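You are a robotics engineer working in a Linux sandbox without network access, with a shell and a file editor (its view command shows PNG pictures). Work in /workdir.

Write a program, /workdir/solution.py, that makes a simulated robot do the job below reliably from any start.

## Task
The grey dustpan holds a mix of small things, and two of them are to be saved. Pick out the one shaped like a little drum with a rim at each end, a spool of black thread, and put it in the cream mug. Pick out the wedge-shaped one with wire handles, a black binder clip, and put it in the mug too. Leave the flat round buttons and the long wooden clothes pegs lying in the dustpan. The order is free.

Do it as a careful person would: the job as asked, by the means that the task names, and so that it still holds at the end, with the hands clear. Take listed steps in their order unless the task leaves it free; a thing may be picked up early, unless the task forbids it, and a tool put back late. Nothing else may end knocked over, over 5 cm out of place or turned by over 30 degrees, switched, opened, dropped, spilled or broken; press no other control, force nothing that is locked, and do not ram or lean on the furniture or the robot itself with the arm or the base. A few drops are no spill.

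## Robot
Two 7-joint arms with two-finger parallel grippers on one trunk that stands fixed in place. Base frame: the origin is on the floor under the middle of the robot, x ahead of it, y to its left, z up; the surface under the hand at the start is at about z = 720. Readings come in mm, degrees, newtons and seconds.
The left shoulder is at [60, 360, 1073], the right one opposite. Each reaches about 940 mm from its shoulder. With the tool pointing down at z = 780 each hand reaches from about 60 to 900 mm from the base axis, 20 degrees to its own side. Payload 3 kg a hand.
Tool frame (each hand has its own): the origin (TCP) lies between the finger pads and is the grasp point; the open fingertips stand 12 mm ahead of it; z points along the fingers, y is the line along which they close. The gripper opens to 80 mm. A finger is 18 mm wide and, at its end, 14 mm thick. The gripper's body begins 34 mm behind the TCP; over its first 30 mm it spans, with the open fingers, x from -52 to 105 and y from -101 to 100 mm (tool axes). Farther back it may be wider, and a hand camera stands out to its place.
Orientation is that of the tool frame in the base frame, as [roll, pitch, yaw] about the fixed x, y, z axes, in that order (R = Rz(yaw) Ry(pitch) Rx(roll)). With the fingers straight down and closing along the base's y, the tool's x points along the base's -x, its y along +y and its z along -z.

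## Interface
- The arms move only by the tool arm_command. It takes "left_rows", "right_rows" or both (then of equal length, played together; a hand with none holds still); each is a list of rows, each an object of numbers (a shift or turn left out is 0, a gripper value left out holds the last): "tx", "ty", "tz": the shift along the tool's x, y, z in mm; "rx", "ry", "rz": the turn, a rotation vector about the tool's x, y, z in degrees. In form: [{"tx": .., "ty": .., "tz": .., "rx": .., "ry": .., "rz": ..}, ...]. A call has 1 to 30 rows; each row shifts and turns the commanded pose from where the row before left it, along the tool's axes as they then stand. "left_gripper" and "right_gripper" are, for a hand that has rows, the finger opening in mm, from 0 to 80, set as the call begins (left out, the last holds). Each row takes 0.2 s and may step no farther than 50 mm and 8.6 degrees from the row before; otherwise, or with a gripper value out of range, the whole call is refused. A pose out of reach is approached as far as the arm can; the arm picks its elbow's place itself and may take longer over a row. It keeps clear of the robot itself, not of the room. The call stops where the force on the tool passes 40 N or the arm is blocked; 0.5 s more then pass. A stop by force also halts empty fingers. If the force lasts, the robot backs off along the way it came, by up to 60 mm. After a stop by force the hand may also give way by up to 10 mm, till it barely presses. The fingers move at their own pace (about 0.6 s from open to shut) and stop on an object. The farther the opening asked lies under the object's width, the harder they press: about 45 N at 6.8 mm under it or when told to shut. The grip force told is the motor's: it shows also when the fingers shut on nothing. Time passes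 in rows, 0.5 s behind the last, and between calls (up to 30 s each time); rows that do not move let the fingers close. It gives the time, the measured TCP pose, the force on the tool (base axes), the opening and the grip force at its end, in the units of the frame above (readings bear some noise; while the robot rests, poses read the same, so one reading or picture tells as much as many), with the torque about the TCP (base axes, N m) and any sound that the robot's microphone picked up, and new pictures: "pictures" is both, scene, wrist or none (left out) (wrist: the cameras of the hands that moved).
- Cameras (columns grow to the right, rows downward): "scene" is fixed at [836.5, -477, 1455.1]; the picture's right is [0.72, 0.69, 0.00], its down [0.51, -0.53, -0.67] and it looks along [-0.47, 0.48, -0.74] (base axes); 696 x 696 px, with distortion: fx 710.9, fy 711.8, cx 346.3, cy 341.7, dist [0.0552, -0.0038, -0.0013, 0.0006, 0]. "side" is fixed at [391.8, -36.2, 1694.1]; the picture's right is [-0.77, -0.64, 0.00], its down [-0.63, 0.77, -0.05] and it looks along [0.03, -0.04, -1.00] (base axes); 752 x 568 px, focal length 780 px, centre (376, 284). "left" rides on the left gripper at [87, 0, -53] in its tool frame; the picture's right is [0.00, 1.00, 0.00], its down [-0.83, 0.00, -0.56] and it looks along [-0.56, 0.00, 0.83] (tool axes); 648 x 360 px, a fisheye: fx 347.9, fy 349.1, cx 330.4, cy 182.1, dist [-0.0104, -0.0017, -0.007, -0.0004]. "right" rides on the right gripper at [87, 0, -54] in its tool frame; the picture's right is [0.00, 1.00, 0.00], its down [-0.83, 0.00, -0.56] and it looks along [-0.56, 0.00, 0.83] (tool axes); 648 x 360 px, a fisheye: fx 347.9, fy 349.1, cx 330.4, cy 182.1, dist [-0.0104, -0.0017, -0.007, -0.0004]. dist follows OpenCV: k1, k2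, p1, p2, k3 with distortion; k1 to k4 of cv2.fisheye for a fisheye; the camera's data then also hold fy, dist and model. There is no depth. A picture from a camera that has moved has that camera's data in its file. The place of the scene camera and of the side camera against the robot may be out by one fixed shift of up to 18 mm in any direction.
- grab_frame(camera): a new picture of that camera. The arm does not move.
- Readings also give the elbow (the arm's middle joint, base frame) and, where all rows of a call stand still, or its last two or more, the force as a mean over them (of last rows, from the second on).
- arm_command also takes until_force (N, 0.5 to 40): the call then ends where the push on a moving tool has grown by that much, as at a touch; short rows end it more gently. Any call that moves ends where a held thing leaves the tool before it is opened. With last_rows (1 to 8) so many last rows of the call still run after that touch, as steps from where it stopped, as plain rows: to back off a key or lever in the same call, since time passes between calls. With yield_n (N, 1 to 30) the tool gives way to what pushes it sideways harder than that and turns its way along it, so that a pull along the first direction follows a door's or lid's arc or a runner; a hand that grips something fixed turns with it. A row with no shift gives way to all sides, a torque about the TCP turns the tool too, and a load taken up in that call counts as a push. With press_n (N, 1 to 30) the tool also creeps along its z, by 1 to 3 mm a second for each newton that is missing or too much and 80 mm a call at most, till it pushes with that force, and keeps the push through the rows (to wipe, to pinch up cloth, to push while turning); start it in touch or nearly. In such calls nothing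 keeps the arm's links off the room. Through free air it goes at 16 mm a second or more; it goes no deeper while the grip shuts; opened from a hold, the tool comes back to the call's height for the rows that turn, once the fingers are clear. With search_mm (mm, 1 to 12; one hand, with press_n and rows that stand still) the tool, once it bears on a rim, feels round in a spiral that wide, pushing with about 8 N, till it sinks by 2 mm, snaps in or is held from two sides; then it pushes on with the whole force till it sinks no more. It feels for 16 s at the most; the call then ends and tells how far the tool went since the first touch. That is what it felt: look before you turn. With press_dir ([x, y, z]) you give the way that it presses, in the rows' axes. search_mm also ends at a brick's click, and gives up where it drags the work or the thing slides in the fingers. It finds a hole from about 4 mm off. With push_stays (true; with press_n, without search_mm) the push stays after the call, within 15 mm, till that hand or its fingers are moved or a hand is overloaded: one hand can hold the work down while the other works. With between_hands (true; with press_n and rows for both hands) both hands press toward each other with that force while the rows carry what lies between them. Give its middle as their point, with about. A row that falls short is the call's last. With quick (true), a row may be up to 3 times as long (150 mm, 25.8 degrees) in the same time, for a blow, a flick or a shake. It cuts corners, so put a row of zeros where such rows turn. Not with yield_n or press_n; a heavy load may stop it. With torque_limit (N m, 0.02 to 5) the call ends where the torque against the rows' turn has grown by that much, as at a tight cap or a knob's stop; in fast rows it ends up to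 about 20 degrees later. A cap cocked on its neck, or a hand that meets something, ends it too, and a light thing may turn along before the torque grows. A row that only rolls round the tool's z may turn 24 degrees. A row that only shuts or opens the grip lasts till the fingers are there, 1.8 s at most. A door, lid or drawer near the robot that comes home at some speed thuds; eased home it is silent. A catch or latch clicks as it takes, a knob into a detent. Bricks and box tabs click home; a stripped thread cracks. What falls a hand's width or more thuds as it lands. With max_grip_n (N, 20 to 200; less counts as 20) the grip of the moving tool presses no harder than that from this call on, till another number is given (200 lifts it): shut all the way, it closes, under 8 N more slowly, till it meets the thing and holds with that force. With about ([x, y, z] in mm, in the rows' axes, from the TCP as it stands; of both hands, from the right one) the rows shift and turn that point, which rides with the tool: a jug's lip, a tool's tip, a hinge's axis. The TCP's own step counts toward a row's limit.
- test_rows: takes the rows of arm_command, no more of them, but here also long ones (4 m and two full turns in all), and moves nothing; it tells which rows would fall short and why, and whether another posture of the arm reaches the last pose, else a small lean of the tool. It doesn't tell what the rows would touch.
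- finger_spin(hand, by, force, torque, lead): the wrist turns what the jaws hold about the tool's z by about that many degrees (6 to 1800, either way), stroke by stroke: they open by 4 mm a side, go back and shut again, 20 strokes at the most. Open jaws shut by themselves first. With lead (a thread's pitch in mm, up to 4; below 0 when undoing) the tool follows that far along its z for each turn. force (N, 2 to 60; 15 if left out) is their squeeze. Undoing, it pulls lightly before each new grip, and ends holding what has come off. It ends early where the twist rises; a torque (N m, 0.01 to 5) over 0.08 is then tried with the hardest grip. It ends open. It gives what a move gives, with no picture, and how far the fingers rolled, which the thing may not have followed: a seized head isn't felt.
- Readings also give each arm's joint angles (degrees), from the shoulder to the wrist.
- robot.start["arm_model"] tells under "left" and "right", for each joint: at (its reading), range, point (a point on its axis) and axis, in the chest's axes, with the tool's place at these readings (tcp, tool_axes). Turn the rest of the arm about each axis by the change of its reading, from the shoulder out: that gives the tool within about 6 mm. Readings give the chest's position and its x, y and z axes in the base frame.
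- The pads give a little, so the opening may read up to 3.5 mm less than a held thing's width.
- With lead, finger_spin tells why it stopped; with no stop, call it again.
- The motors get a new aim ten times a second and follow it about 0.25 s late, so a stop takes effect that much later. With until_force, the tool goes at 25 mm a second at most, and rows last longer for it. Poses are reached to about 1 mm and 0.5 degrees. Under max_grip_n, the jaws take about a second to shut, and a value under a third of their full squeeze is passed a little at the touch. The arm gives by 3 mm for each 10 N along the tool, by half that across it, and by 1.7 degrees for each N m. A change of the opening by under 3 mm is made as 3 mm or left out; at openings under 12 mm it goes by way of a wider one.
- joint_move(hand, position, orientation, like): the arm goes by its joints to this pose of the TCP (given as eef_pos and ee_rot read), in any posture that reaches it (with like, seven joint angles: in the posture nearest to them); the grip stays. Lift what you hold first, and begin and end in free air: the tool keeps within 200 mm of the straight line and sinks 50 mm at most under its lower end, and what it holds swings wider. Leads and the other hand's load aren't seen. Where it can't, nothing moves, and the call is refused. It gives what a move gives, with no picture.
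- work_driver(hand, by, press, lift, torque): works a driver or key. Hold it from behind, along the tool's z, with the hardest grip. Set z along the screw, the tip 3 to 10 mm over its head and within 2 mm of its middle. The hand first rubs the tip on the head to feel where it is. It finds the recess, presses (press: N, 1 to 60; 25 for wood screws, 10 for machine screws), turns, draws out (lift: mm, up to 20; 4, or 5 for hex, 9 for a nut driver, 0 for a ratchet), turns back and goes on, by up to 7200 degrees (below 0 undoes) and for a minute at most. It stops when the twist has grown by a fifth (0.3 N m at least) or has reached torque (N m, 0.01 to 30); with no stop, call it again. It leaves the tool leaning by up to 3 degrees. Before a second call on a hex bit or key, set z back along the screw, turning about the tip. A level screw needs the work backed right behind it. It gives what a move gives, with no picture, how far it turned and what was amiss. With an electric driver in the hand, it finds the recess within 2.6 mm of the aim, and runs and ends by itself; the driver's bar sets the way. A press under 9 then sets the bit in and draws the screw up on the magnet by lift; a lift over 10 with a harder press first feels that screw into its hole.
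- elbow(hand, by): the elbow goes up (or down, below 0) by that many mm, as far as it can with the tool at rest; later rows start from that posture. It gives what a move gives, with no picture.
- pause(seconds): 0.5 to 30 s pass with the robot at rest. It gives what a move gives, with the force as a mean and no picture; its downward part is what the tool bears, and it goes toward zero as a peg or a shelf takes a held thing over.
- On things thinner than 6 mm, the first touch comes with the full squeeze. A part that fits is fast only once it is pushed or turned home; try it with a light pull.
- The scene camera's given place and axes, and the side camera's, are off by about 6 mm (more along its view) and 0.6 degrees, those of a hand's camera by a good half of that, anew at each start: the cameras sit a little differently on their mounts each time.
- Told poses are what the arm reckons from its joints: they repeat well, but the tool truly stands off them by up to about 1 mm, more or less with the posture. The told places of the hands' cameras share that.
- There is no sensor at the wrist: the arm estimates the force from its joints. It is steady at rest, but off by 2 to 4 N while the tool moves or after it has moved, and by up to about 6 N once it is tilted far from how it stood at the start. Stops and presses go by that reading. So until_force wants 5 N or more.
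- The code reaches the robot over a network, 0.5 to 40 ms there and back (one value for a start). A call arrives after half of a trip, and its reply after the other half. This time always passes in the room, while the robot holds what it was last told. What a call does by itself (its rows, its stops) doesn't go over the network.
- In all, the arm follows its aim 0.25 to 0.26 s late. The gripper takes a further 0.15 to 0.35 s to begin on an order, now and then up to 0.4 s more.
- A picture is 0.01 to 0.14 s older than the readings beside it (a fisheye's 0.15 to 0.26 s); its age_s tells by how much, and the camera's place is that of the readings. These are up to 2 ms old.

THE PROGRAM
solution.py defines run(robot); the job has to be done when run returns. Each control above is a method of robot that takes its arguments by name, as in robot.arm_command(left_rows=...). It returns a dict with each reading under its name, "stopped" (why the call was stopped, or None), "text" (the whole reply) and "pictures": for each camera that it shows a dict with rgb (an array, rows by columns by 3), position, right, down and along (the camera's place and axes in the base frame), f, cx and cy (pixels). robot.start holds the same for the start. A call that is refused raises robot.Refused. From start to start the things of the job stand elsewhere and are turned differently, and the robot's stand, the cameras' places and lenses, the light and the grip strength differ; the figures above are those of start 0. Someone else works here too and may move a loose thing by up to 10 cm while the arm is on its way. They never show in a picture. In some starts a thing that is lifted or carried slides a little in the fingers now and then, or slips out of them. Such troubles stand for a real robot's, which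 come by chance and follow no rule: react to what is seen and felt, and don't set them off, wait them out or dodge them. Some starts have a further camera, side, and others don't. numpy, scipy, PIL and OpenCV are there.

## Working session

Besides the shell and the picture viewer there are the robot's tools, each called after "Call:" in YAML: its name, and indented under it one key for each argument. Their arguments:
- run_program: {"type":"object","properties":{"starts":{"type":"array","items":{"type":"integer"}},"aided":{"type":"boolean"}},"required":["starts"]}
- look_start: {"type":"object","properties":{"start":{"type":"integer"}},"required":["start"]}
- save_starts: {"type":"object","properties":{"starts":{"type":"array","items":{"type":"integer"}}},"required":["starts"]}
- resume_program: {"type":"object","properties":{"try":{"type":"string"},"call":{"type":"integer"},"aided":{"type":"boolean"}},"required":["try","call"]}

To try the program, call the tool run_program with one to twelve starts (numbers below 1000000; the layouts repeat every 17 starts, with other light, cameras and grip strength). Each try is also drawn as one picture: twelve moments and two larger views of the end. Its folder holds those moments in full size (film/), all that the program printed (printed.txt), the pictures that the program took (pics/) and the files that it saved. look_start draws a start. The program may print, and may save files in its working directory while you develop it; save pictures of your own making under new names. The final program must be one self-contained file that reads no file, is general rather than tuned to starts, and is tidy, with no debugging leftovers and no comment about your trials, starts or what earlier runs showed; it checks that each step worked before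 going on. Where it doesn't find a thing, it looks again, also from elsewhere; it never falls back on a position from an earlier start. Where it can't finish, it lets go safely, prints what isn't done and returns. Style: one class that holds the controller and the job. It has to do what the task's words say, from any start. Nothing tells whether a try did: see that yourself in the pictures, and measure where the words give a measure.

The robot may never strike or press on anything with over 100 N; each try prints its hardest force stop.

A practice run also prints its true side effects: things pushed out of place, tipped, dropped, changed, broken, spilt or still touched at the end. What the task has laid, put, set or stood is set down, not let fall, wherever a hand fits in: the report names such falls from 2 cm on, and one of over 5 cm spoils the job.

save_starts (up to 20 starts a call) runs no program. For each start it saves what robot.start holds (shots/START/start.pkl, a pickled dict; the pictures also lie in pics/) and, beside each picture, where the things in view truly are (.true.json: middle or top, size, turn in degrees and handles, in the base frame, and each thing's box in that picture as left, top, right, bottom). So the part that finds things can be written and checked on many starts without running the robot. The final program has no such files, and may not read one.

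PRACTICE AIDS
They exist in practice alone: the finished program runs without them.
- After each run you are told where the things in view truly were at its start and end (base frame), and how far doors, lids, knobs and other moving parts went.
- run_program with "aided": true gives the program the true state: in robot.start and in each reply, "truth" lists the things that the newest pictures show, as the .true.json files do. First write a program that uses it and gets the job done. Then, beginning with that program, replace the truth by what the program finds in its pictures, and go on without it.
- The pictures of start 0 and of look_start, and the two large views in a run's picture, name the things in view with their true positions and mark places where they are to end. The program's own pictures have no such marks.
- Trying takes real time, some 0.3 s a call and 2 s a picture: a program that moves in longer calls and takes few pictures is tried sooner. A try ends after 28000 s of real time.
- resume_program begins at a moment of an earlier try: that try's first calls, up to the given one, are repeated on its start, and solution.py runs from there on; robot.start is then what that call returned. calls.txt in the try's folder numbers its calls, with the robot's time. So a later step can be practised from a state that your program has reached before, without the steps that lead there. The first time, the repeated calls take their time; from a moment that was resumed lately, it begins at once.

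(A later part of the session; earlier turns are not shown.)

```bash
cd /workdir; cat src/d_job.py
```

```text
# ---------------------------------------------------------------- the job

class Job:
    """Drives the robot and does the job. A step that doesn't work out raises RuntimeError."""

    def __init__(self, robot):
        self.robot, self.state = robot, robot.start
        self.mounts = {}        # each hand camera's place in its tool frame
        self.things = {}        # what stands on the table or in the dustpan, by name
        self.held = None        # the grasp that holds a thing
        self.last_place = None  # where the thing being worked on was last seen or let go
        self.failed = []        # grasps that didn't work
        self.doubted = None     # where a thing last failed to show from right above it
        self.slack = 0.0        # how far a likeness may fall short of the usual score
        self.content = {SPOOL: 0, CLIP: 0}  # what showed in the mug when a thing was last seen in it

    def run(self):
        undone = [CLIP, SPOOL]
        try:
            self.survey()
            for self.slack, name in product(SLACKS, (CLIP, SPOOL)):
                if name in undone and self.save(name):
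                    undone.remove(name)
                self.free_hands()
        except (RuntimeError, self.robot.Refused) as why:
            print(f"Stopping: {why}.")
            self.free_hands()
        for hand in SIDE:
            self.park(hand)
        for name in undone:
            print(f"Not done: the {name} has not been seen in the mug.")
        if not undone:
            print("The spool and the binder clip are in the mug.")

    def save(self, name):
        """Get one thing into the mug, starting over from what is seen after each setback."""
        self.last_place, self.failed = self.things[PAN].foot, []
        for _ in range(ATTEMPTS):
            try:
                if not self.held:
                    if distance(self.last_place, self.things[MUG].foot) < 150 and self.in_mug(name):
                        return True
                    thing, views = self.locate(name)
                    if not thing:
                        return self.in_mug(name)
                    if not self.pick(thing, views):
                        print(f"There is no room for the fingers at the {name}.")
                        self.things[name] = thing
                        return False
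                if self.held:
                    self.deliver()
            except RuntimeError as why:
                print(f"Trying again: {why}.")
        return False

    # ------------------------------------------------------------ picking and placing

    def hands_for(self, thing):
        """Both hands, led by the one that is better placed to take the thing to the mug."""
        mouth = self.things[MUG].foot + [0, 0, MUG_HEIGHT]
        return sorted(SIDE, key=lambda hand: (stretch(hand, thing.foot) > ARM_REACH + 20,
                                              max(stretch(hand, thing.foot), stretch(hand, mouth))))

    def pick(self, thing, views):
        """Take the thing, or slide it free if it is hemmed in; tell whether there was a way to either."""
        name, hands = thing.shape.name, self.hands_for(thing)
        self.last_place = thing.foot
        terrain = height_map(views, thing.foot, {**self.things, name: thing}, name)
        plans = [plan for hand in hands if (plan := choose_plan(hand, thing, terrain, self.failed))]
        if plans:
            plan = min(plans, key=lambda plan: plan.cost + 6 * hands.index(plan.hand))
            (self.grasp if plan.shift is None else self.drag)(plan, thing)
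        return bool(plans)

    def approach(self, plan, thing):
        """Come down to just over a planned pose; tell by how much the thing shows off its place there."""
        self.travel(plan.hand, at_height(plan.tcp, CARRY_Z), plan.yaw, plan.pitch, plan.opening)
        if self.lower(plan.hand, plan.tcp + [0, 0, 45], plan.yaw, plan.pitch) > 4:
            self.failed.append(plan)
            raise RuntimeError(f"something is in the way to the {thing.shape.name}")
        seen = self.recheck(self.look(plan.hand), thing)
        if not seen:
            raise RuntimeError(f"the {thing.shape.name} seems to have moved")
        return seen.foot - thing.foot

    def grasp(self, grasp, thing):
        hand, name = grasp.hand, thing.shape.name
        tcp = grasp.tcp + self.approach(grasp, thing) / 2
        if self.lower(hand, tcp, grasp.yaw, grasp.pitch) > 6:
            self.failed.append(grasp)
            raise RuntimeError(f"the fingers met something beside the {name}")
        self.command(hand, [{}] * 8, 0, max_grip_n=GRIP_FORCE)
        if not (SPOOL_CORE if name == SPOOL else grasp.width) - 5 < self.gap(hand) < grasp.width + 5:
            self.failed.append(grasp)
            self.command(hand, [{}] * 6, grasp.opening)
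            raise RuntimeError(f"the fingers missed the {name}")
        axes = tool_down(grasp.yaw, grasp.pitch)
        self.held = altered(grasp, name=name, foot=(thing.foot - grasp.tcp) @ axes,
                            points=(placed(thing, thing.shape.points) - grasp.tcp) @ axes)
        self.rise(hand)

    def drag(self, drag, thing):
        """Press lightly on the thing and slide it, in short strokes, until the fingers come off it."""
        hand = drag.hand
        tcp = drag.tcp + self.approach(drag, thing) / 2
        self.failed.append(drag)
        free = self.move(hand, tcp - [0, 0, 5], step=4, until_force=5)
        start, axes = self.pose(hand)
        if free or start[2] > tcp[2] + 11:
            raise RuntimeError(f"the top of the {thing.shape.name} wasn't felt")
        for share in np.linspace(0, 1, int(np.linalg.norm(drag.shift) / 21) + 2)[1:]:
            self.move(hand, at_height(start + share * drag.shift, self.pose(hand)[0][2]), step=4,
                      press_n=DRAG_FORCE, press_dir=[float(part) for part in -axes[2]])
            if self.pose(hand)[0][2] < start[2] - 4.5:
                break
        self.rise(hand)

    def deliver(self):
        """Let the held thing go in the mug's mouth, or set it down for the other hand."""
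        hand, name = self.held.hand, self.held.name
        release = choose_release(self.held, self.things[MUG])
        if not release:
            self.set_down()
            return
        self.travel(hand, at_height(release.tcp, CARRY_Z), release.yaw, release.pitch)
        tcp = release.tcp + self.follow_mug(self.look(hand))
        short = self.lower(hand, tcp, release.yaw, release.pitch)
        if np.linalg.norm(self.follow_mug(self.look(hand))) > 4 or short > 25:
            raise RuntimeError(f"the {name} isn't in the mug's mouth")
        self.let_go()

    def set_down(self):
        """Put the held thing on a free spot that both hands reach."""
        held = self.held
        middle = np.array([500.0, 0.0])
        spot = free_spot(height_map(self.overview(held.hand, middle), middle, self.things, None), middle)
        if spot is None:
            raise RuntimeError(f"there is no free spot for the {held.name}")
        yaw = heading(held.hand, spot)
        tcp = at_height(spot, ground(self.things[PAN], spot)) - tool_down(yaw, held.pitch) @ held.foot
        self.travel(held.hand, at_height(tcp, CARRY_Z), yaw, held.pitch)
        if self.lower(held.hand, tcp, yaw, held.pitch) > 25:
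            raise RuntimeError(f"something is under the {held.name}")
        self.let_go()

    def let_go(self):
        hand, width = self.held.hand, self.held.width
        self.held, self.last_place = None, self.pose(hand)[0]
        gap = self.gap(hand)
        for wider in (5, 12):
            self.command(hand, [{}] * 7, max(gap + 2, width) + wider)
            if self.gap(hand) > gap + 4:
                break
        self.rise(hand)

    def free_hands(self):
        """Set down what is still held: on a free spot, or else gently on whatever is under it."""
        for put in (self.set_down, self.put_below):
            try:
                if self.held:
                    put()
            except (RuntimeError, self.robot.Refused) as why:
                print(f"While letting go: {why}.")

    def put_below(self):
        self.lower(self.held.hand, at_height(self.pose(self.held.hand)[0], TABLE_Z))
        self.let_go()

    # ------------------------------------------------------------ finding

    def survey(self):
        """Find the dustpan and the mug, and with them what shows of the spool and the clip."""
        for spot in SEARCH_SPOTS:
            views = self.inspect(spot)
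            for name in (PAN, MUG, SPOOL, CLIP):
                if name not in self.things and (thing := identify(views, name, spot, VIEW_HALF, self.things)):
                    self.things[name] = thing
            if PAN in self.things and MUG in self.things:
                return
        raise RuntimeError("the dustpan or the mug is nowhere to be seen")

    def inspect(self, spot):
        """Take an overview of a spot, and follow the known things that have moved there."""
        views = self.overview(self.hand_for(spot), spot)
        for name, known in list(self.things.items()):
            if distance(known.foot, spot) < VIEW_HALF:
                self.things[name] = identify(views, name, known.foot, 110, self.things) or known
        return views

    def search(self, name, near, slack=0.0):
        """Whatever looks like the thing from afar: first near a place, then all over the table."""
        for spot in [near, *sorted(SEARCH_SPOTS, key=lambda spot: distance(spot, near))]:
            yield from likenesses(self.inspect(spot), name, spot, VIEW_HALF, self.things, slack)

    def locate(self, name):
        """The thing with close views of it, or (None, None). Each likeness is checked from close by."""
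        known, checked = [self.things.pop(name)] if name in self.things else [], []
        for guess in chain(known, self.search(name, self.last_place, 0.04 + 2 * self.slack)):
            futile = sum(distance(plan.tcp, guess.foot) < 35 for plan in self.failed) >= FAILURES_AT_A_PLACE
            if futile or sum(distance(place, guess.foot) < 15 for place in checked) >= 2:
                continue
            checked.append(guess.foot)
            views = self.close_views(self.hands_for(guess)[0], guess.foot)
            if thing := identify(views, name, guess.foot, 25, self.things, self.slack):
                return thing, views
        return None, None

    def recheck(self, view, thing):
        """The thing, fitted anew, if the view shows it still at its place; else None.

        One that failed to show before and was then found at the same place again is taken to be there.
        """
        seen = refine(screened([view], thing.shape.name, self.things), thing, thing.foot[2], share=0.3)
        if seen.score > STILL_THERE[thing.shape.name]:
            return seen
        doubted, self.doubted = self.doubted, thing.foot
        return thing if doubted is not None and distance(doubted, thing.foot) < 5 else None

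    def follow_mug(self, view):
        """Check that the mug still stands where it was; tell by how little it shows off that place."""
        known = self.things[MUG]
        seen = self.recheck(view, known)
        if seen:
            self.things[MUG] = seen
            return seen.foot - known.foot
        seen = identify([view], MUG, known.foot, 110, self.things) or next(self.search(MUG, known.foot), None)
        if not seen:
            raise RuntimeError("the mug is nowhere to be seen")
        self.things[MUG] = seen
        raise RuntimeError("the mug has moved")

    def in_mug(self, name):
        """Look down into the mug, from a second side if need be, for the thing."""
        for swings in ((0, -45, -90, 45, 90), (-90, -135, 90, 45)):
            mouth = self.things[MUG].foot + [0, 0, MUG_HEIGHT]
            hand = self.hand_for(mouth)
            self.aim(hand, mouth, 175, swings, (-33, -28, -22, -15, -8, 0))
            view = self.look(hand)
            self.follow_mug(view)
            content = mug_content(view, self.things[MUG])
            if content[name] > self.content[name] + LEAST_AREA:
                self.content = content
                return True
        return False

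    def hand_for(self, spot):
        return self.held.hand if self.held else min(SIDE, key=lambda hand: distance(shoulder(hand), spot))

    def look(self, hand):
        """A new view from the hand's camera, whose mount is found from the first one that allows it."""
        picture = self.robot.grab_frame(camera=hand)["pictures"][hand]
        load = self.held.points if self.held else None
        view = make_view(picture, *self.pose(hand), self.gap(hand), load)
        if self.mounts.get(hand) is None and view.gap > 45:
            self.mounts[hand] = camera_mount(view)
        if self.mounts.get(hand) is not None:
            view.eye = view.tcp + view.tool @ self.mounts[hand]
        return view

    def aim(self, hand, target, away, swings, pitches):
        """Aim the hand's camera at the target, in the first of these attitudes that is in reach."""
        for pitch, swing in product(pitches, swings):
            yaw = heading(hand, target) + swing * SIDE[hand]
            tcp = target - tool_down(yaw, pitch) @ (CAMERA_PLACE + away * CAMERA_AIM)
            if reaches(hand, tcp, yaw, pitch):
                break
        self.travel(hand, drawn_in(hand, tcp, yaw, pitch), yaw, pitch)

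    def overview(self, hand, spot):
        """Two slanting views of the table around the spot."""
        views = []
        for swing in (45, -45):
            self.aim(hand, at_height(spot, TABLE_Z), 340, [swing], (-14, -7, 0))
            views.append(self.look(hand))
        return views

    def close_views(self, hand, spot):
        """Three views of the spot from around it, with the hand upright above it."""
        views = []
        for swing in (-80, 0, 80):
            yaw = heading(hand, spot) + swing * SIDE[hand]
            self.travel(hand, drawn_in(hand, at_height(spot, CARRY_Z), yaw), yaw)
            views.append(self.look(hand))
        return views

    # ------------------------------------------------------------ moving

    def pose(self, hand):
        return np.array(self.state[f"{hand}_eef_pos"], float), turn(*self.state[f"{hand}_ee_rot"])

    def gap(self, hand):
        return self.state[f"{hand}_finger_gap"]

    def command(self, hand, rows, opening=None, **options):
        """Play rows on one arm, and notice when a held thing is lost."""
        if opening is not None:
            options[f"{hand}_gripper"] = float(opening)
        self.state = self.robot.arm_command(**{f"{hand}_rows": rows}, **options)
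        stopped = self.state["stopped"]
        if self.held and stopped:
            self.state = self.robot.pause(seconds=1)
        if self.held and self.gap(self.held.hand) < 4:
            held, self.held = self.held, None
            self.last_place = self.pose(held.hand)[0]
            raise RuntimeError(f"the {held.name} slipped out of the fingers")
        return not stopped

    def move(self, hand, tcp, yaw=None, pitch=0.0, step=40.0, **options):
        """Go straight to a pose, or to a place without turning; tell whether the way was free."""
        place, axes = self.pose(hand)
        first = attitude(hand, place, axes)
        last = first if yaw is None else np.array([wrist_yaw(hand, tcp, yaw)[0], pitch, 0.0])
        count = int(max(np.linalg.norm(tcp - place) / step, np.abs(last - first).sum() / 8)) + 1
        shift, rows = (tcp - place) / count, []
        for angles in np.linspace(first, last, count + 1)[1:]:
            twist = Rotation.from_matrix(axes.T @ tool_down(*angles)).as_rotvec(degrees=True)
            rows.append(dict(zip(ROW_KEYS, map(float, [*(shift @ axes), *twist]))))
            axes = tool_down(*angles)
        rows += [{}] * 3
        return all(self.command(hand, rows[start:start + 30], **options) for start in range(0, len(rows), 30))

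    def lower(self, hand, tcp, yaw=None, pitch=0.0):
        """Come down gently and ease off at a touch; tell how far short the touch came."""
        free = self.move(hand, tcp, yaw, pitch, step=5, until_force=TOUCH_FORCE)
        reached = self.pose(hand)[0]
        if not free:
            self.move(hand, reached + [0, 0, 2])
        return np.linalg.norm(reached - tcp)

    def rise(self, hand):
        tcp = self.pose(hand)[0]
        if tcp[2] < CARRY_Z - 3:
            self.move(hand, at_height(tcp, CARRY_Z), step=20)

    def park(self, hand):
        place = PARK * [1, SIDE[hand], 1]
        if np.linalg.norm(self.pose(hand)[0] - place) > 20:
            self.rise(hand)
            self.move(hand, place, 0.0)

    def travel(self, hand, tcp, yaw, pitch=0.0, opening=80):
        """Go to a pose by a way above everything, with the other hand out of the way."""
        self.park("left" if hand == "right" else "right")
        self.rise(hand)
        if not self.move(hand, tcp, yaw, pitch, step=30 if self.held else 45,
                         opening=None if self.held else opening):
            raise RuntimeError(f"the {hand} arm was stopped on its way")


def run(robot):
    Job(robot).run()
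```

```bash
cd /workdir; cat src/c_vision.py
```

```text
# ---------------------------------------------------------------- pictures

def make_view(picture, tcp, axes, gap, load=None):
    """A hand camera's picture as brightness, warmth and tint, with the fingers and their load masked."""
    rgb = cv2.GaussianBlur(picture["rgb"].astype(np.float32), (0, 0), 0.6) + 4
    red, green, blue = cv2.split(np.log(rgb))
    warmth = cv2.GaussianBlur(red - blue, (0, 0), 0.8)
    tint = cv2.GaussianBlur(green - (red + blue) / 2, (0, 0), 0.8)
    if (warmth > 0.9).mean() > 0.1:
        warmth -= np.clip(0.6 * (np.median(warmth[warmth > 0.9]) - 1.3), -0.12, 0.12)
    view = SimpleNamespace(
        eye=np.array(picture["position"], float),
        axes=np.array([picture["right"], picture["down"], picture["along"]], float).T,
        focal=np.array([picture["f"], picture["fy"]]), centre=np.array([picture["cx"], picture["cy"]]),
        dist=np.array(picture["dist"], float), tcp=tcp, tool=axes, gap=gap, screens=[], lips=[])
    clear, fingers = np.ones(warmth.shape, np.float32), finger_points(gap)
    for points in (fingers[fingers[:, 1] >= 0], fingers[fingers[:, 1] <= 0], load):
        if points is not None:
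            cv2.fillConvexPoly(clear, cv2.convexHull(np.int32(project(view, tcp + points @ axes.T))), 0)
    view.layers = np.dstack([np.log(rgb.mean(2)), warmth, tint, cv2.erode(clear, np.ones((31, 31)))])
    return view


def lens_gain(view, angle):
    return np.polyval([*view.dist[3::-1], 1.0], angle * angle)


def project(view, points):
    local = (points - view.eye) @ view.axes
    radius = np.hypot(local[..., 0], local[..., 1]) + 1e-9
    angle = np.minimum(np.arctan2(radius, local[..., 2]), 1.4)
    return local[..., :2] * (angle * lens_gain(view, angle) / radius)[..., None] * view.focal + view.centre


def sample(view, points):
    """Brightness, warmth, tint and visibility of the picture where a grid of points shows."""
    pixels = project(view, points).astype(np.float32)
    layers = cv2.remap(view.layers, pixels, None, cv2.INTER_LINEAR, borderMode=cv2.BORDER_REPLICATE)
    inside = ((pixels > 1) & (pixels < np.array(view.layers.shape[1::-1]) - 2)).all(-1)
    rays = view.eye - points
    steep = rays[..., 2] > 0.45 * np.linalg.norm(rays, axis=-1)
    return layers[..., 0], layers[..., 1], layers[..., 2], inside & steep & (layers[..., 3] > 0.5)


def camera_mount(view):
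    """The camera's place in the tool frame that puts the edges of the dark pads where they show."""
    outline = np.array(PAD_OUTLINE) + [0, view.gap / 2, 0]
    line = np.concatenate([np.linspace(a, b, 12)[1:-1] for a, b in zip(outline, outline[1:])])
    along = np.repeat(np.diff(outline, axis=0), 10, axis=0)
    outward = np.cross(along / np.linalg.norm(along, axis=1, keepdims=True), [-1, 0, 0])
    mount = told = (view.eye - view.tcp) @ view.tool
    for step, band in ((1.2, 1.2), (0.25, 0.6)):
        trials = mount + step * box(*[range(-8, 9)] * 3)
        contrast = 0
        for side, out in product((-1, 1), repeat=2):
            points = (line + out * band * outward) * [1, side, 1] + told - trials[:, None]
            contrast = contrast + out * sample(view, view.tcp + points @ view.tool.T)[0].mean(1) / 2
        mount = trials[contrast.argmax()]
    return mount if contrast.max() > 0.3 else None


def ramp(value, low, high):
    return np.clip((value - low) / (high - low), 0, 1)


def disc(size):
    return cv2.getStructuringElement(cv2.MORPH_ELLIPSE, (size, size))


def edge_field(images, blur, soft):
    """Edge direction as a doubled angle; the length nears 1 for steps well over soft."""
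    xx = yy = xy = 0
    for image in images:
        image = cv2.GaussianBlur(image, (0, 0), blur)
        dx, dy = (cv2.Sobel(image, cv2.CV_32F, *d, scale=0.3 * (blur + 0.6)) for d in ((1, 0), (0, 1)))
        xx, yy, xy = xx + dx * dx, yy + dy * dy, xy + dx * dy
    return np.dstack([xx - yy, 2 * xy]) / (xx + yy + soft * soft)[..., None]


def features(view, cells, z, pixel, span):
    """Edges and the three paints, as seen on a level grid; and where the view shows the grid.

    On the dustpan's dark lip, whatever differs from the lip counts as black.
    """
    bright, warmth, _, seen = sample(view, at_height(cells, z))
    seen &= footprint(cells, [cast(screen, view.eye, z) for screen in view.screens]) == 0
    middle = at_height(cells[len(cells) // 2, len(cells) // 2], z)
    grain = np.linalg.norm(middle - view.eye) / view.focal[0] / pixel
    edges = edge_field([bright, 0.35 * warmth], max(0.7, 0.6 * grain), 0.1)
    ground_bright, ground_warmth = (
        cv2.medianBlur(np.clip(40 * layer, 0, 255).astype(np.uint8), min(span | 1, 151)) / np.float32(40)
        for layer in (bright, warmth))
    black = np.maximum(ramp(ground_bright - bright, 0.05, 0.45) * ramp(warmth, 0.9, 0.6),
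                       ramp(ground_warmth - warmth, 0.4, 0.7) * ramp(warmth, 0.55, 0.35) * ramp(bright - ground_bright, 0.6, 0.2))
    lip = seen & (footprint(cells, [cast(lip, view.eye, z) for lip in view.lips]) > 0)
    if lip.any():
        black[lip] = ramp(np.abs(bright[lip] - np.median(bright[lip])), 0.07, 0.21)
    pale = ramp(warmth, 0.2, 0.35) * ramp(warmth, 1.1, 0.85) * (1 - black)
    return np.dstack([edges, black, pale, ramp(warmth, 0.7, 0.4)]) * seen[..., None], seen


def drawing(shape, foot, yaw, eye, z, pixel, half):
    """The shape standing at foot as it shows from eye on the level z, as weights on the features."""
    canvas = np.zeros((2 * half + 1, 2 * half + 1, 4), np.uint8)
    canvas[..., 3] = 128
    axes = turn(z=yaw)
    parts = [(foot + corners @ axes.T, paint, shade) for corners, paint, shade in shape.parts]
    for corners, paint, shade in sorted(parts, key=lambda part: -np.linalg.norm(part[0].mean(0) - eye)):
        outline = (cast(corners, eye, z) - foot[:2]) / pixel + half
        colour = [255 * (paint == k) for k in (BLACK, PALE, GREY)] + [shade]
        cv2.fillConvexPoly(canvas, cv2.convexHull(np.rint(16 * outline).astype(np.int32)), colour,
                           cv2.LINE_AA, 4)
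    canvas = canvas.astype(np.float32) / 255
    edges = edge_field([canvas[..., 3]], 0.7, 0.2)
    paints = canvas[..., :3]
    body = (paints.sum(2) > 0.1).astype(np.uint8)
    around = (cv2.dilate(body, np.ones((2 * (half // 6) + 1,) * 2)) - body)[..., None]
    areas = paints.sum((0, 1))
    used = areas > 0.05 * areas.sum()
    colours = (paints / (areas + 1e-6) - around / around.sum()) * used / used.sum()
    return np.dstack([0.7 * edges / np.hypot(*edges.T).sum(), 0.3 * colours]).astype(np.float32)


def peak_offset(before, top, after):
    curve = before + after - 2 * top
    return float(np.clip((before - after) / (2 * curve), -1, 1)) if curve < 0 else 0.0


def peak(scores):
    """The top of a score map and its offset from the map's middle, in cells along x and y."""
    _, top, _, (u, v) = cv2.minMaxLoc(scores[1:-1, 1:-1])
    fine = [peak_offset(*scores[v + 1, u:u + 3]), peak_offset(*scores[v:v + 3, u + 1])]
    return top, np.array([u, v]) + 1 + fine - len(scores) // 2


def match(views, shape, foot, reach, yaws, pixel, share=0.6):
    """The best place and yaw of a shape within reach of foot, by all the views together.

    The score tells how much of the drawing the pictures bear out, and falls off where less than
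    the given share of it is in sight; shown tells in how many views' worth it can be seen.
    """
    z, steps = foot[2] + shape.level, int(np.ceil(reach / pixel)) + 1
    points = foot + np.vstack([shape.points @ turn(z=yaw).T for yaw in range(0, 360, 45)])
    scores = np.zeros((len(yaws), 2 * steps + 1, 2 * steps + 1), np.float32)
    shown = np.zeros_like(scores[0])
    for view in views:
        if not sample(view, at_height(grid(foot, reach + 20, reach / 4 + 5), z))[3].any():
            continue
        half = int(1.15 * min(np.abs(cast(points, view.eye, z) - foot[:2]).max(), 260) / pixel) + 3
        image, seen = features(view, grid(foot, (half + steps) * pixel, pixel), z, pixel, half * 3 // 2)
        image, spread = np.float32(image), 0
        for score, yaw in zip(scores, yaws):
            weights = drawing(shape, foot, yaw, view.eye, z, pixel, half)
            score += cv2.matchTemplate(image, weights, cv2.TM_CCORR)
            spread = spread + np.hypot(weights[..., 0], weights[..., 1])
        shown += cv2.matchTemplate(np.float32(seen), spread / spread.sum(), cv2.TM_CCORR)
    scores /= np.maximum(shown, share * len(views))
    tops = scores[:, 1:-1, 1:-1].max((1, 2))
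    best = int(tops.argmax())
    top, offset = peak(scores[best])
    yaw = yaws[best]
    if 0 < best < len(yaws) - 1:
        yaw += (yaws[1] - yaws[0]) * peak_offset(*tops[best - 1:best + 2])
    return SimpleNamespace(shape=shape, foot=foot + [*(offset * pixel), 0], yaw=yaw, score=top,
                           shown=float(shown[steps, steps]))


def refine(views, thing, z, share=0.6):
    """Fit a thing that stands on the level z more finely, in each view by itself, and average."""
    shape = thing.shape
    spacing = shape.yaws[1] - shape.yaws[0] if len(shape.yaws) > 1 else 0
    yaws = thing.yaw + 0.35 * spacing * np.arange(-2, 3) if spacing else shape.yaws
    fits = [match([view], shape, at_height(thing.foot, z), 3.5 * shape.pixel, yaws, 0.45 * shape.pixel, share)
            for view in views]
    weights = np.array([fit.shown for fit in fits]) + 1e-6
    foot, yaw, score = (np.average([vars(fit)[key] for fit in fits], 0, weights) for key in ("foot", "yaw", "score"))
    return altered(thing, foot=foot, yaw=yaw, score=score * min(1, weights.sum() / (share * len(views))))


def scan(views, name, centre, half, pan):
    """The best fit of a thing, however it rests, in each tile of a square; the best first."""
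    reach, fits = min(half, SEARCH_REACH[name]), []
    count = int(np.ceil(half / reach))
    for offset in product(reach * np.arange(1 - count, count, 2), repeat=2):
        middle = np.asarray(centre[:2]) + offset
        foot = at_height(middle, ground(pan, middle) if name in (SPOOL, CLIP) else TABLE_Z)
        fits += [match(views, shape, foot, reach, shape.yaws, shape.pixel) for shape in SHAPES[name]]
    return sorted(fits, key=lambda fit: fit.shape.doubt - fit.score)


def screened(views, name, things):
    """The views without what would only mislead a search for the spool or the clip."""
    screens = [placed(things[other], things[other].shape.parts[0][0])
               for other in {CLIP: (MUG, SPOOL), SPOOL: (MUG,)}.get(name, ()) if other in things]
    lips = [placed(things[PAN], PAN_RAMP)] if name in (SPOOL, CLIP) and PAN in things else []
    if name == CLIP and PAN in things:
        screens += [placed(things[PAN], wall) for wall in pan_walls()]
    return [altered(view, screens=screens, lips=lips) for view in views]


def likenesses(views, name, centre, half, things, slack=0.0):
    """What looks like the thing in the views within half of the centre; the best first."""
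    pan, small, clear = things.get(PAN), name in (SPOOL, CLIP), screened(views, name, things)
    fits = [refine(clear, fit, ground(pan, fit.foot) if small else TABLE_Z)
            for fit in scan(clear, name, centre, half, pan)[:8 if small else 1]]
    passed = []
    for fit in sorted(fits, key=lambda fit: fit.shape.doubt - fit.score):
        if fit.score - fit.shape.doubt < LEAST_SCORE[name] - slack:
            return
        if all(distance(fit.foot, place) > 20 for place in passed):
            passed.append(fit.foot)
            if name != CLIP or not identify(views, SPOOL, fit.foot, 18, things, -0.06):
                yield fit


def identify(*search):
    """The best of the likenesses, or None."""
    return next(likenesses(*search), None)


def mug_content(view, mug):
    """How much area in the mug shows as the spool's wooden ends and as the clip's dark body."""
    cells, z = grid(mug.foot, 55, 1.0), TABLE_Z + MUG_FLOOR + 12
    bright, warmth, _, seen = sample(view, at_height(cells, z))
    at_rim = cast(at_height(cells, z).reshape(-1, 3), view.eye, TABLE_Z + MUG_HEIGHT).reshape(cells.shape)
    inside = seen & (np.linalg.norm(at_rim - mug.foot[:2], axis=-1) < MUG_INNER - 4)
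    middle = inside & (np.linalg.norm(cells - mug.foot[:2], axis=-1) < MUG_INNER - 11)
    if not middle.any():
        return {SPOOL: 0, CLIP: 0}
    lit = bright > np.percentile(bright[middle], 70) - 0.9
    wood = inside & lit & (warmth > np.median(warmth[inside]) + 0.22)
    sunken = cv2.morphologyEx(bright * middle, cv2.MORPH_BLACKHAT, disc(21))
    return {SPOOL: int(cv2.morphologyEx(np.uint8(wood), cv2.MORPH_OPEN, np.ones((3, 3))).sum()),
            CLIP: int((middle & (sunken > 0.2)).sum())}


# ---------------------------------------------------------------- height maps

def pan_heights(pan, xy):
    """The dustpan's height over the table at these places, where its tray lies and where its comb."""
    x, y = np.moveaxis((xy - pan.foot[:2]) @ turn(z=pan.yaw)[:2, :2], -1, 0)
    tray = (x > -111) & (x < 110) & (np.abs(y) < 124)
    floor = np.interp(x, [-111, -64, -62], [0, PAN_LIP, PAN_FLOOR])
    heights = np.select(
        [tray & (x > 103), tray & (np.abs(y) > 117), tray, (x >= 110) & (x < 237) & (np.abs(y) < 15)],
        [PAN_WALL, np.interp(x, [-111, 55], [0, PAN_WALL]), floor, np.interp(x, [110, 237], [54, 66])])
    return heights, tray, tray & (x > 94)


def ground(pan, place):
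    """The level that a small thing stands on at this place."""
    height = float(pan_heights(pan, np.asarray(place)[:2])[0]) if pan else 0
    return TABLE_Z + (height if height <= PAN_LIP else PAN_FLOOR)


def clutter_votes(view, cells, tray, things):
    """Where the view shows something over the ground (1), bare ground (-9) or neither (0)."""
    z = TABLE_Z + 2
    bright, warmth, tint, seen = sample(view, at_height(cells, z))
    other = warmth < 0.85
    if (tray & seen).any():
        coloured = np.hypot(warmth - np.median(warmth[tray & seen]),
                            2 * (tint - np.median(tint[tray & seen]))) > 0.2
        dark = cv2.morphologyEx(bright, cv2.MORPH_BLACKHAT, np.ones((15, 15))) > 0.45
        other = np.where(tray, coloured | dark, other)
    outlines = [cast(placed(thing, corners), view.eye, z)
                for thing in things for corners, _, _ in thing.shape.parts
                if thing.shape.name != PAN or corners[:, 2].max() > PAN_LIP]
    hidden = footprint(cells, outlines) | cv2.morphologyEx(np.uint8(tray), cv2.MORPH_GRADIENT, np.ones((2, 2)))
    return np.float32(np.where(other, 1, -9) * (seen & (cv2.dilate(hidden, np.ones((4, 4))) == 0)))


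def height_map(views, centre, things, target):
    """How high everything but the target stands around the centre: known shapes, the rest carved out.

    The map's layers grow step by step from what must not be met to all that is better kept clear of.
    """
    cells = grid(centre, 240, MAP_STEP)
    firm, tray, comb = pan_heights(things[PAN], cells)
    levels = np.array([2, PEG_HEIGHT, 25, 40, 55, 70, 85])
    votes = np.zeros((len(levels), *tray.shape), np.float32)
    for view in views:
        shown = clutter_votes(view, cells, tray, things.values())
        nadir = (view.eye[:2] - cells[0, 0]) / MAP_STEP
        for total, level in zip(votes, levels):
            scale = 1 - (level - levels[0]) / (view.eye[2] - TABLE_Z)
            total += cv2.warpAffine(shown, np.column_stack([scale * np.eye(2), (1 - scale) * nadir]),
                                    tray.shape, flags=cv2.INTER_NEAREST)
    filled = np.cumprod(votes >= np.where(levels > PEG_HEIGHT, 2, 1)[:, None, None], axis=0).sum(0)
    clutter = cv2.morphologyEx(np.float32(np.r_[0, levels[1:], MUG_HEIGHT][filled]), cv2.MORPH_OPEN,
                               np.ones((3, 3)))
    firm = np.maximum(firm, clutter * ~tray)
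    for name, thing in things.items():
        if name not in (PAN, target):
            for corners, _, _ in thing.shape.parts:
                part = placed(thing, corners)
                firm = np.maximum(firm, footprint(cells, [part]) * (part[:, 2].max() - TABLE_Z))
    loose = np.maximum(comb * PAN_WALL, (clutter > 0) * (PAN_FLOOR + PEG_HEIGHT))
    layers = [np.maximum(cv2.dilate(np.float32(firm), disc(a)), cv2.dilate(np.float32(loose), disc(b)) if b else 0)
              for a, b in ((1, 0), (3, 0), (3, 1), (3, 3), (5, 5), (7, 7))]
    return SimpleNamespace(cells=cells, layers=TABLE_Z + np.array(layers))


def collisions(terrain, points):
    """How many of the points lie under each layer of the map."""
    index = np.rint((points[:, :2] - terrain.cells[0, 0]) / MAP_STEP).astype(int)
    u, v = np.clip(index, 0, len(terrain.cells) - 1).T
    return (terrain.layers[:, v, u] > points[:, 2]).sum(1)


def crowding(terrain, points):
    """A cost for how near the points come to anything; infinite where they would meet what is firm."""
    return [0, 1.5, 7, 30, 50, 80, np.inf][np.count_nonzero(collisions(terrain, points))]


def repeats(plan, failed):
    """A cost for being like the plans that failed."""
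    return 8 * sum(np.linalg.norm(plan.tcp - other.tcp) < 12 and abs((plan.yaw - other.yaw + 90) % 180 - 90) < 25
                   for other in failed)


def cheapest(plans):
    return min((plan for plan in plans if plan and plan.cost < np.inf), key=lambda plan: plan.cost, default=None)


def hand_poses(hand, thing, grips):
    """Each way for the hand to meet the thing as one of the grips asks; the handiest first."""
    poses = []
    for (x, heights, yaws, width, slack, cost), pitch in product(grips, PITCHES):
        middle = placed(thing, np.array([x, 0, 0]))
        for yaw, spare in product(yaws, (7, 4) if width else (0,)):
            yaw, swing = wrist_yaw(hand, middle, thing.yaw + yaw)
            if not reaches(hand, middle + [0, 0, 12 + heights[0]], yaw, pitch):
                continue
            axes, opening = tool_down(yaw, pitch), width + 2 * spare
            offsets = np.vstack([hand_points(opening), finger_points(width)]) @ axes.T
            tips = (finger_points(0) @ axes.T)[:, 2].min()
            awkward = 0.15 * abs(pitch) + 0.005 * (swing + abs(yaw - heading(hand, middle))) + 7 - spare
            for aside, height in product({0, slack, -slack}, heights):
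                poses.append(SimpleNamespace(
                    hand=hand, tcp=middle + turn(z=yaw) @ [aside, 0, height - tips], yaw=yaw, pitch=pitch,
                    width=width, opening=opening, offsets=offsets, shift=None,
                    cost=cost + awkward + 0.4 * abs(aside) + 0.6 * (height - heights[0])))
    return sorted(poses, key=lambda pose: pose.cost)


def best_pose(poses, terrain, failed, shifts):
    """Of poses in the order of their cost, the one that costs least with what it risks at these shifts."""
    best = None
    for pose in poses:
        if best and pose.cost >= best.cost:
            break
        risk = max(crowding(terrain, pose.tcp + shift + pose.offsets) for shift in shifts)
        if risk < np.inf and all(reaches(pose.hand, pose.tcp + shift, pose.yaw, pose.pitch) for shift in shifts):
            best = cheapest([best, altered(pose, cost=pose.cost + risk + repeats(pose, failed))])
    return best


def choose_plan(hand, thing, terrain, failed):
    """The best grasp for the hand, or a drag that slides a hemmed-in thing to a better one, or None."""
    grasps = hand_poses(hand, thing, thing.shape.grips)
    best = best_pose(grasps, terrain, failed, [0])
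    if best and best.cost < DRAG_COST:
        return best
    touches = [touch for touch in hand_poses(hand, thing, thing.shape.ledges)
               if best_pose([touch], terrain, [], [0])]
    body = placed(thing, thing.shape.points) + [0, 0, 5]
    for length, way in product((20, 35, 50, 70), range(0, 360, 20)):
        path = np.linspace(0, length, 8)[:, None] * turn(z=thing.yaw + way)[:, 0]
        met = np.max([collisions(terrain, body + shift) for shift in path], 0) > collisions(terrain, body)
        if met[0] or thing.shape.rolls and abs(length * np.sin(np.radians(way))) > 25:
            continue
        touch = best_pose(touches, terrain, failed, path[[0, 2, 5, 7]])
        cost = DRAG_COST + touch.cost + 0.05 * length + 30 * met[2] if touch else np.inf
        if cost < (best.cost if best else np.inf):
            grasp = best_pose(grasps, terrain, [], path[-1:])
            cost += grasp.cost if grasp else 60 + 0.1 * collisions(terrain, path[-1] + thing.foot + BERTH)[0]
            best = cheapest([best, altered(touch, shift=path[-1], cost=cost)])
    return best


def choose_release(held, mug):
    """The lowest pose with the held thing in the middle of the mug's mouth, or None if out of reach."""
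    other = "left" if held.hand == "right" else "right"
    rim = mug.foot + [0, 0, MUG_HEIGHT]
    nearest = stretch(held.hand, rim) <= stretch(other, rim)
    yaw = heading(held.hand, rim)
    for pitch in (0, 8, 16, 24, 32) if nearest else (0, 8, 16):
        axes = tool_down(yaw, pitch)
        body = held.points @ axes.T
        middle = 0.8 * np.array(cv2.minEnclosingCircle(np.float32(body[:, :2]))[0]) + 0.2 * body[:, :2].mean(0)
        points = np.vstack([body, hand_points(held.width + 5) @ axes.T]) - [*middle, 0]
        over_rim = np.hypot(*points[:, :2].T) > MUG_INNER - 2
        tcp = rim + [*-middle, max(0, 3 - points[over_rim, 2].min())]
        if reaches(held.hand, tcp, yaw, pitch):
            return SimpleNamespace(tcp=tcp, yaw=yaw, pitch=pitch)
    return None


def free_spot(terrain, near):
    """A place near the given one that both hands reach, with room for a thing and a hand; or None."""
    heights = terrain.layers[2] - TABLE_Z
    room = np.minimum(*(cv2.distanceTransform(np.uint8(heights < limit), cv2.DIST_L2, 3) * MAP_STEP / wanted
                        for limit, wanted in ((PAN_FLOOR + 1, 70), (40, 140))))
    spots = [(min(room[v, u], 1) - 0.0005 * distance(terrain.cells[v, u], near), *terrain.cells[v, u])
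             for v, u in product(range(45, len(room) - 45, 5), repeat=2)
             if room[v, u] > 0.6
             and all(stretch(hand, at_height(terrain.cells[v, u], TABLE_Z)) < ARM_REACH - 30 for hand in SIDE)]
    return np.array(max(spots)[1:]) if spots else None
```

```bash
cd /workdir; cat dev/log_job.py; cat dev/ep.py; for s in 2 4 7 9; do echo == $s; cat runs/015_start$s/notes.txt; echo; done
```

```text
# ================= dev only
import pickle, time
_log=[]; _txt=open('log.txt','w'); _job=[None]
def say(*a): _txt.write(' '.join(map(str,('%.1f'%_job[0].state['time'],*a)))+'\n'); _txt.flush()
def _fmt(t):
    if t is None: return 'None'
    k=[id(x) for x in SHAPES[t.shape.name]].index(id(t.shape))
    return '%s%d %s yaw %.0f score %.2f'%(t.shape.name,k,np.round(t.foot,1),t.yaw,t.score)
def _wrap(name,show):
    f=globals()[name]
    def g(*a,**k):
        t=time.process_time(); r=f(*a,**k); say(' ',name,show(a,r),'(%.1fs)'%(time.process_time()-t)); return r
    globals()[name]=g
_ns=lambda r: None if r is None else {k:(np.round(v,1).tolist() if not isinstance(v,str) else v) for k,v in vars(r).items() if k not in('points','offsets') and v is not None}
_wrap('identify',lambda a,r:'%s views %s half %d -> %s'%(a[1],[v.n for v in a[0]],a[3],_fmt(r)))
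_wrap('mug_content',lambda a,r:'view %d %s'%(a[0].n,r))
_wrap('camera_mount',lambda a,r:r)
_wrap('choose_release',lambda a,r:_ns(r))
_wrap('choose_plan',lambda a,r:_ns(r))
_wrap('free_spot',lambda a,r:r)
_print=print; _notes=[]
def print(*a,**k): say('PRINT',*a); _notes.append(' '.join(map(str,a)).replace('Trying again: ',''))
class LogJob(Job):
    def __init__(s,robot):
        super().__init__(robot); _job[0]=s
        grab=robot.grab_frame
        class R:
            def __getattr__(_,k): return getattr(robot,k)
            def grab_frame(_,camera):
                s.reply=grab(camera=camera); return s.reply
        s.robot=R()
    truth={}
    def pick(s,thing,views):
        name=thing.shape.name; t=s.truth.get('thread spool' if name==SPOOL else name)
        if t: say('TRUTH',name,t['centre'],'yaw',t['yaw'],'tilt',t.get('tilt'))
        return super().pick(thing,views)
    def look(s,hand):
        v=super().look(hand); v.n=len(_log)
        for t in s.reply.get('truth') or []: s.truth[t['name']]=t
        import inspect as I
        tag=[f.function for f in I.stack() if f.function!='look'][0]
        p=dict(s.reply['pictures'][hand]); p['rgb']=cv2.imencode('.png',p['rgb'])[1]
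        st={k:x for k,x in s.state.items() if k not in('pictures','text','arm_model','truth')}
        st['load']=s.held.points if s.held else None; st['mount']=s.mounts.get(hand)
        st['things']={n:([id(x) for x in SHAPES[n]].index(id(t.shape)),t.foot,t.yaw) for n,t in s.things.items()}
        _log.append((tag,hand,p,st,s.reply.get('truth'))); return v
    def move(s,hand,tcp,yaw=None,pitch=0.0,step=40.0,**o):
        r=super().move(hand,tcp,yaw,pitch,step,**o); q,Q=s.pose(hand)
        ang=0 if yaw is None else np.degrees(Rotation.from_matrix(Q.T@tool_down(yaw,pitch)).magnitude())
        e=np.linalg.norm(q-tcp)
        say(hand,'move',np.round(tcp,1),None if yaw is None else round(yaw),pitch,'err %.1f %.1f'%(e,ang),'gap',s.gap(hand),'F',s.state[hand+'_contact_force'],'' if r else 'STOP',('OFF' if r and (e>3 or ang>2) else ''))
        return r
    def recheck(s,v,t):
        r=super().recheck(v,t); say('  recheck view',v.n,_fmt(t),'->','KEPT' if r is t else _fmt(r),'' if r and r is not t else '%.2f'%refine(screened([v],t.shape.name,s.things),t,t.foot[2],.3).score); return r
    def search(s,*a):
        for t in super().search(*a): say('  guess',len(_log)-2,_fmt(t)); yield t
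    def drag(s,g,t):
        say('DRAG',_ns(g)); return super().drag(g,t)
    def grasp(s,g,t):
        say('GRASP',_ns(g)); return super().grasp(g,t)
    def command(s,hand,rows,opening=None,**o):
        try: r=super().command(hand,rows,opening,**o)
        except RuntimeError as e: say('SLIP',s.pose(hand)[0]); raise
        if not any(rows): say('grip',opening,s.gap(hand),s.state[hand+'_grip_force'])
        return r
    def run(s):
        try: super().run()
        finally:
            pickle.dump(_log,open('log.pkl','wb')); open('notes.txt','w').write('\n'.join(_notes)); _print('pictures %d cpu %.0f'%(len(_log),time.process_time()),len(_notes),_notes[-1:])
def run(robot): LogJob(robot).run()
import sys,re
# condensed log: ep.py run [t0 t1]
t0,t1=(float(sys.argv[2]),float(sys.argv[3])) if len(sys.argv)>2 else (0,1e9)
last=None
for l in open(f'/workdir/runs/{sys.argv[1]}/log.txt'):
    t=float(l.split()[0]) if l[0].isdigit() else 0
    if not t0<=t<=t1: continue
    if ' move ' in l and 'STOP' not in l and 'OFF' not in l: continue
    if re.search(r'identify (dustpan|mug)|half 18 -> None|camera_mount|choose_release|half 110 -> spool',l): continue
    l=re.sub(r' \(\d+\.\ds\)','',l.rstrip()); l=l.replace('binder clip','clip').replace('identify ','').replace("'",'').replace('Trying again: ','').replace('PRINT','!!')
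    l=re.sub(r'\s+',' ',l); l=re.sub(r'recheck view (\d+) .* ->',r'recheck \1 ->',l); l=re.sub(r'(\d+)\.\d\b(?=[ ,\]])',r'\1',l)
    print(l[:150])
== 2
| wall:
| table:
| corner:
| pan:
the fingers missed the binder clip.
| wall:
| wall:
| wall:
something is in the way to the spool.
something is in the way to the spool.
something is in the way to the spool.
something is in the way to the spool.
| pan:
| lip:
Not done: the spool has not been seen in the mug.
== 4
| wall:
| pan:
| pan:
the binder clip slipped out of the fingers.
the binder clip slipped out of the fingers.
| lip:
the binder clip slipped out of the fingers.
| table:
| table:
| table:
| lip:
the spool slipped out of the fingers.
the binder clip slipped out of the fingers.
the binder clip slipped out of the fingers.
the binder clip slipped out of the fingers.
The spool and the binder clip are in the mug.
== 7
the binder clip seems to have moved.
| wall:
| pan:
| pan:
the binder clip seems to have moved.
something is in the way to the spool.
| wall:
the binder clip seems to have moved.
the binder clip slipped out of the fingers.
| table:
the binder clip slipped out of the fingers.
the binder clip slipped out of the fingers.
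the binder clip slipped out of the fingers.
Not done: the spool has not been seen in the mug.
== 9
| table:
| pan:
| wall:
| pan:
| corner:
| corner:
| pan:
| table:
| table:
The spool and the binder clip are in the mug.
```

```bash
cd /workdir/dev; python3 ep.py 015_start4 | grep -E "TRUTH|GRASP|DRAG|DROP|!!|STOP|SLIP|grip" | cut -c1-170; ls ../runs/015_start4
```

```text
46 TRUTH clip [600, 190, 732] yaw 90 tilt 0
46 GRASP {hand: right, tcp: [615, 189, 739], yaw: -0, pitch: 12, width: 32, opening: 46, cost: 2.5}
61 grip 0 31 22.7
68 DROP clip 1 wall [606. 54. 795.] 0
71 grip 50 50 0.1
109 TRUTH clip [563, 55, 732] yaw 85 tilt 0
109 DRAG {hand: right, tcp: [578, 52, 752], yaw: 85, pitch: 0, width: 0, opening: 0, shift: [19, 28, 0], cost: 31.7}
125 right move [579. 51 747] None 0 err 4 0 gap 0 F [0, 0, 1] STOP
167 TRUTH clip [573, 83, 732] yaw 84 tilt 0
167 DRAG {hand: right, tcp: [588, 80, 752], yaw: 54, pitch: 0, width: 0, opening: 0, shift: [-14, 14, 0], cost: 28.2}
182 right move [588 80 747] None 0 err 4 0 gap 0 F [-0, 0, 1] STOP
225 TRUTH clip [560, 98, 732] yaw 84 tilt 0
225 GRASP {hand: right, tcp: [575, 95, 743], yaw: -6, pitch: 0, width: 32, opening: 46, cost: 5.5}
239 grip 0 31 22.8
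247 DROP clip 2 pan [522. 142. 795.] 0
249 grip 50 50 0.0
288 TRUTH clip [507, 119, 726] yaw 10 tilt 166
288 DRAG {hand: right, tcp: [508, 106, 742], yaw: 39, pitch: 0, width: 0, opening: 0, shift: [-26, 22, 0], cost: 25.3}
302 right move [507 106 737] None 0 err 6 0 gap 0 F [1, -0, 0] STOP
345 TRUTH clip [483, 141, 726] yaw 7 tilt 166
345 DRAG {hand: right, tcp: [483, 127, 742], yaw: 36, pitch: 0, width: 0, opening: 0, shift: [-25, 24, 0], cost: 25.3}
359 right move [483 127 737] None 0 err 6 0 gap 0 F [0, 1, 0] STOP
403 TRUTH clip [460, 163, 726] yaw 4 tilt 166
403 DRAG {hand: right, tcp: [458, 177, 752], yaw: 63, pitch: 0, width: 0, opening: 0, shift: [-24, 25, 0], cost: 25.2}
416 right move [458 177 747] None 0 err 5 0 gap 0 F [-0, 0, 2] STOP
460 TRUTH clip [444, 178, 726] yaw 4 tilt 166
460 GRASP {hand: right, tcp: [442, 199, 740], yaw: 93, pitch: 0, width: 32, opening: 46, cost: 5.6}
477 grip 0 31 23.2
482 DROP clip 3 pan [441. 280. 885.] -25
484 grip 50 50 0.0
521 TRUTH clip [474, 226, 728] yaw 13 tilt 163
521 GRASP {hand: right, tcp: [469, 239, 740], yaw: 103, pitch: 0, width: 32, opening: 46, cost: 1.7}
538 grip 0 32 23.9
541 SLIP [468 239 818]
541 !! the clip slipped out of the fingers.
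579 TRUTH clip [471, 229, 727] yaw 30 tilt 165
579 GRASP {hand: right, tcp: [459, 246, 740], yaw: 119, pitch: 0, width: 32, opening: 40, cost: 14.3}
593 right move [459 246 740] 120 0 err 5 0 gap 39 F [2, 0, 1] STOP
597 grip 0 31 23.1
600 SLIP [459 245 861]
600 !! the clip slipped out of the fingers.
639 TRUTH clip [476, 234, 726] yaw 3 tilt 166
639 GRASP {hand: right, tcp: [474, 249, 740], yaw: 92, pitch: 0, width: 32, opening: 46, cost: 3.2}
652 right move [474 248 740] 93 0 err 5 0 gap 46 F [-0, 2, 2] STOP
656 grip 0 30 23.7
664 DROP clip 4 lip [376. 174. 795.] 0
667 grip 50 50 0.1
706 TRUTH clip [401, 164, 727] yaw 51 tilt 172
706 GRASP {hand: right, tcp: [385, 173, 739], yaw: 141, pitch: 0, width: 32, opening: 46, cost: 3.6}
724 grip 0 31 23.4
730 SLIP [396 285 885]
730 !! the clip slipped out of the fingers.
1043 TRUTH spool [481, 171, 745] yaw 81 tilt 0
1043 GRASP {hand: right, tcp: [479, 170, 756], yaw: 60, pitch: 0, width: 28, opening: 42, cost: 0.2}
1057 grip 0 16 22.3
1063 DROP spool 1 table [605. 29. 885.] -25
1066 grip 50 49 0.0
1092 TRUTH spool [687, 29, 741] yaw 52 tilt 180
1092 GRASP {hand: right, tcp: [686, 27, 753], yaw: 90, pitch: 0, width: 28, opening: 42, cost: 0.4}
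1108 grip 0 16 22.7
1116 DROP spool 2 table [637. -11. 885.] -25
1118 grip 50 49 0.0
1138 TRUTH spool [678, -42, 734] yaw 9 tilt 90
1138 GRASP {hand: right, tcp: [676, -43, 737], yaw: 99, pitch: -36, width: 24, opening: 38, cost: 5.9}
1155 grip 0 16 23.1
1161 DROP spool 3 table [652. -8. 885.] -25
1164 grip 50 50 0.1
1191 TRUTH spool [655, -3, 734] yaw -25 tilt 90
1191 GRASP {hand: right, tcp: [653, -3, 734], yaw: -26, pitch: 0, width: 43, opening: 57, cost: 4.8}
1204 grip 0 43 23.6
1213 DROP spool 4 lip [392. 252. 815.] 0
1215 grip 50 50 0.1
1247 TRUTH spool [367, 255, 734] yaw 78 tilt 90
1247 GRASP {hand: right, tcp: [368, 262, 740], yaw: 77, pitch: 0, width: 43, opening: 57, cost: 11.1}
1261 grip 0 42 23.0
1264 SLIP [367 262 805]
1264 !! the spool slipped out of the fingers.
1295 TRUTH spool [363, 248, 734] yaw 81 tilt 90
1295 GRASP {hand: right, tcp: [364, 255, 738], yaw: 80, pitch: 12, width: 43, opening: 57, cost: 12.6}
1310 grip 0 43 23.1
1324 grip 50 50 0.0
1365 TRUTH clip [372, 232, 736] yaw -7 tilt 88
1365 GRASP {hand: right, tcp: [387, 224, 743], yaw: 168, pitch: 0, width: 15, opening: 29, cost: 0.9}
1384 grip 0 16 23.3
1387 SLIP [388 223 877]
1387 !! the clip slipped out of the fingers.
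1426 TRUTH clip [372, 243, 729] yaw -1 tilt 3
1426 GRASP {hand: right, tcp: [371, 225, 740], yaw: 89, pitch: 0, width: 32, opening: 46, cost: 3.5}
1442 grip 0 31 23.6
1446 SLIP [372 224 876]
1446 !! the clip slipped out of the fingers.
1483 TRUTH clip [378, 254, 729] yaw -12 tilt 2
1483 GRASP {hand: right, tcp: [373, 235, 740], yaw: 77, pitch: 0, width: 32, opening: 46, cost: 3.5}
1499 grip 0 31 22.4
1505 SLIP [475 134. 885]
1505 !! the clip slipped out of the fingers.
1541 TRUTH clip [466, 189, 733] yaw -25 tilt 0
1541 GRASP {hand: right, tcp: [458, 172, 740], yaw: 65, pitch: 0, width: 32, opening: 46, cost: 1.7}
1557 grip 0 31 23.2
1569 grip 38 38 0.1
1580 !! The spool and the clip are in the mug.
calls.txt
film
film.png
log.pkl
log.txt
notes.txt
pics
printed.txt
solution.py
```

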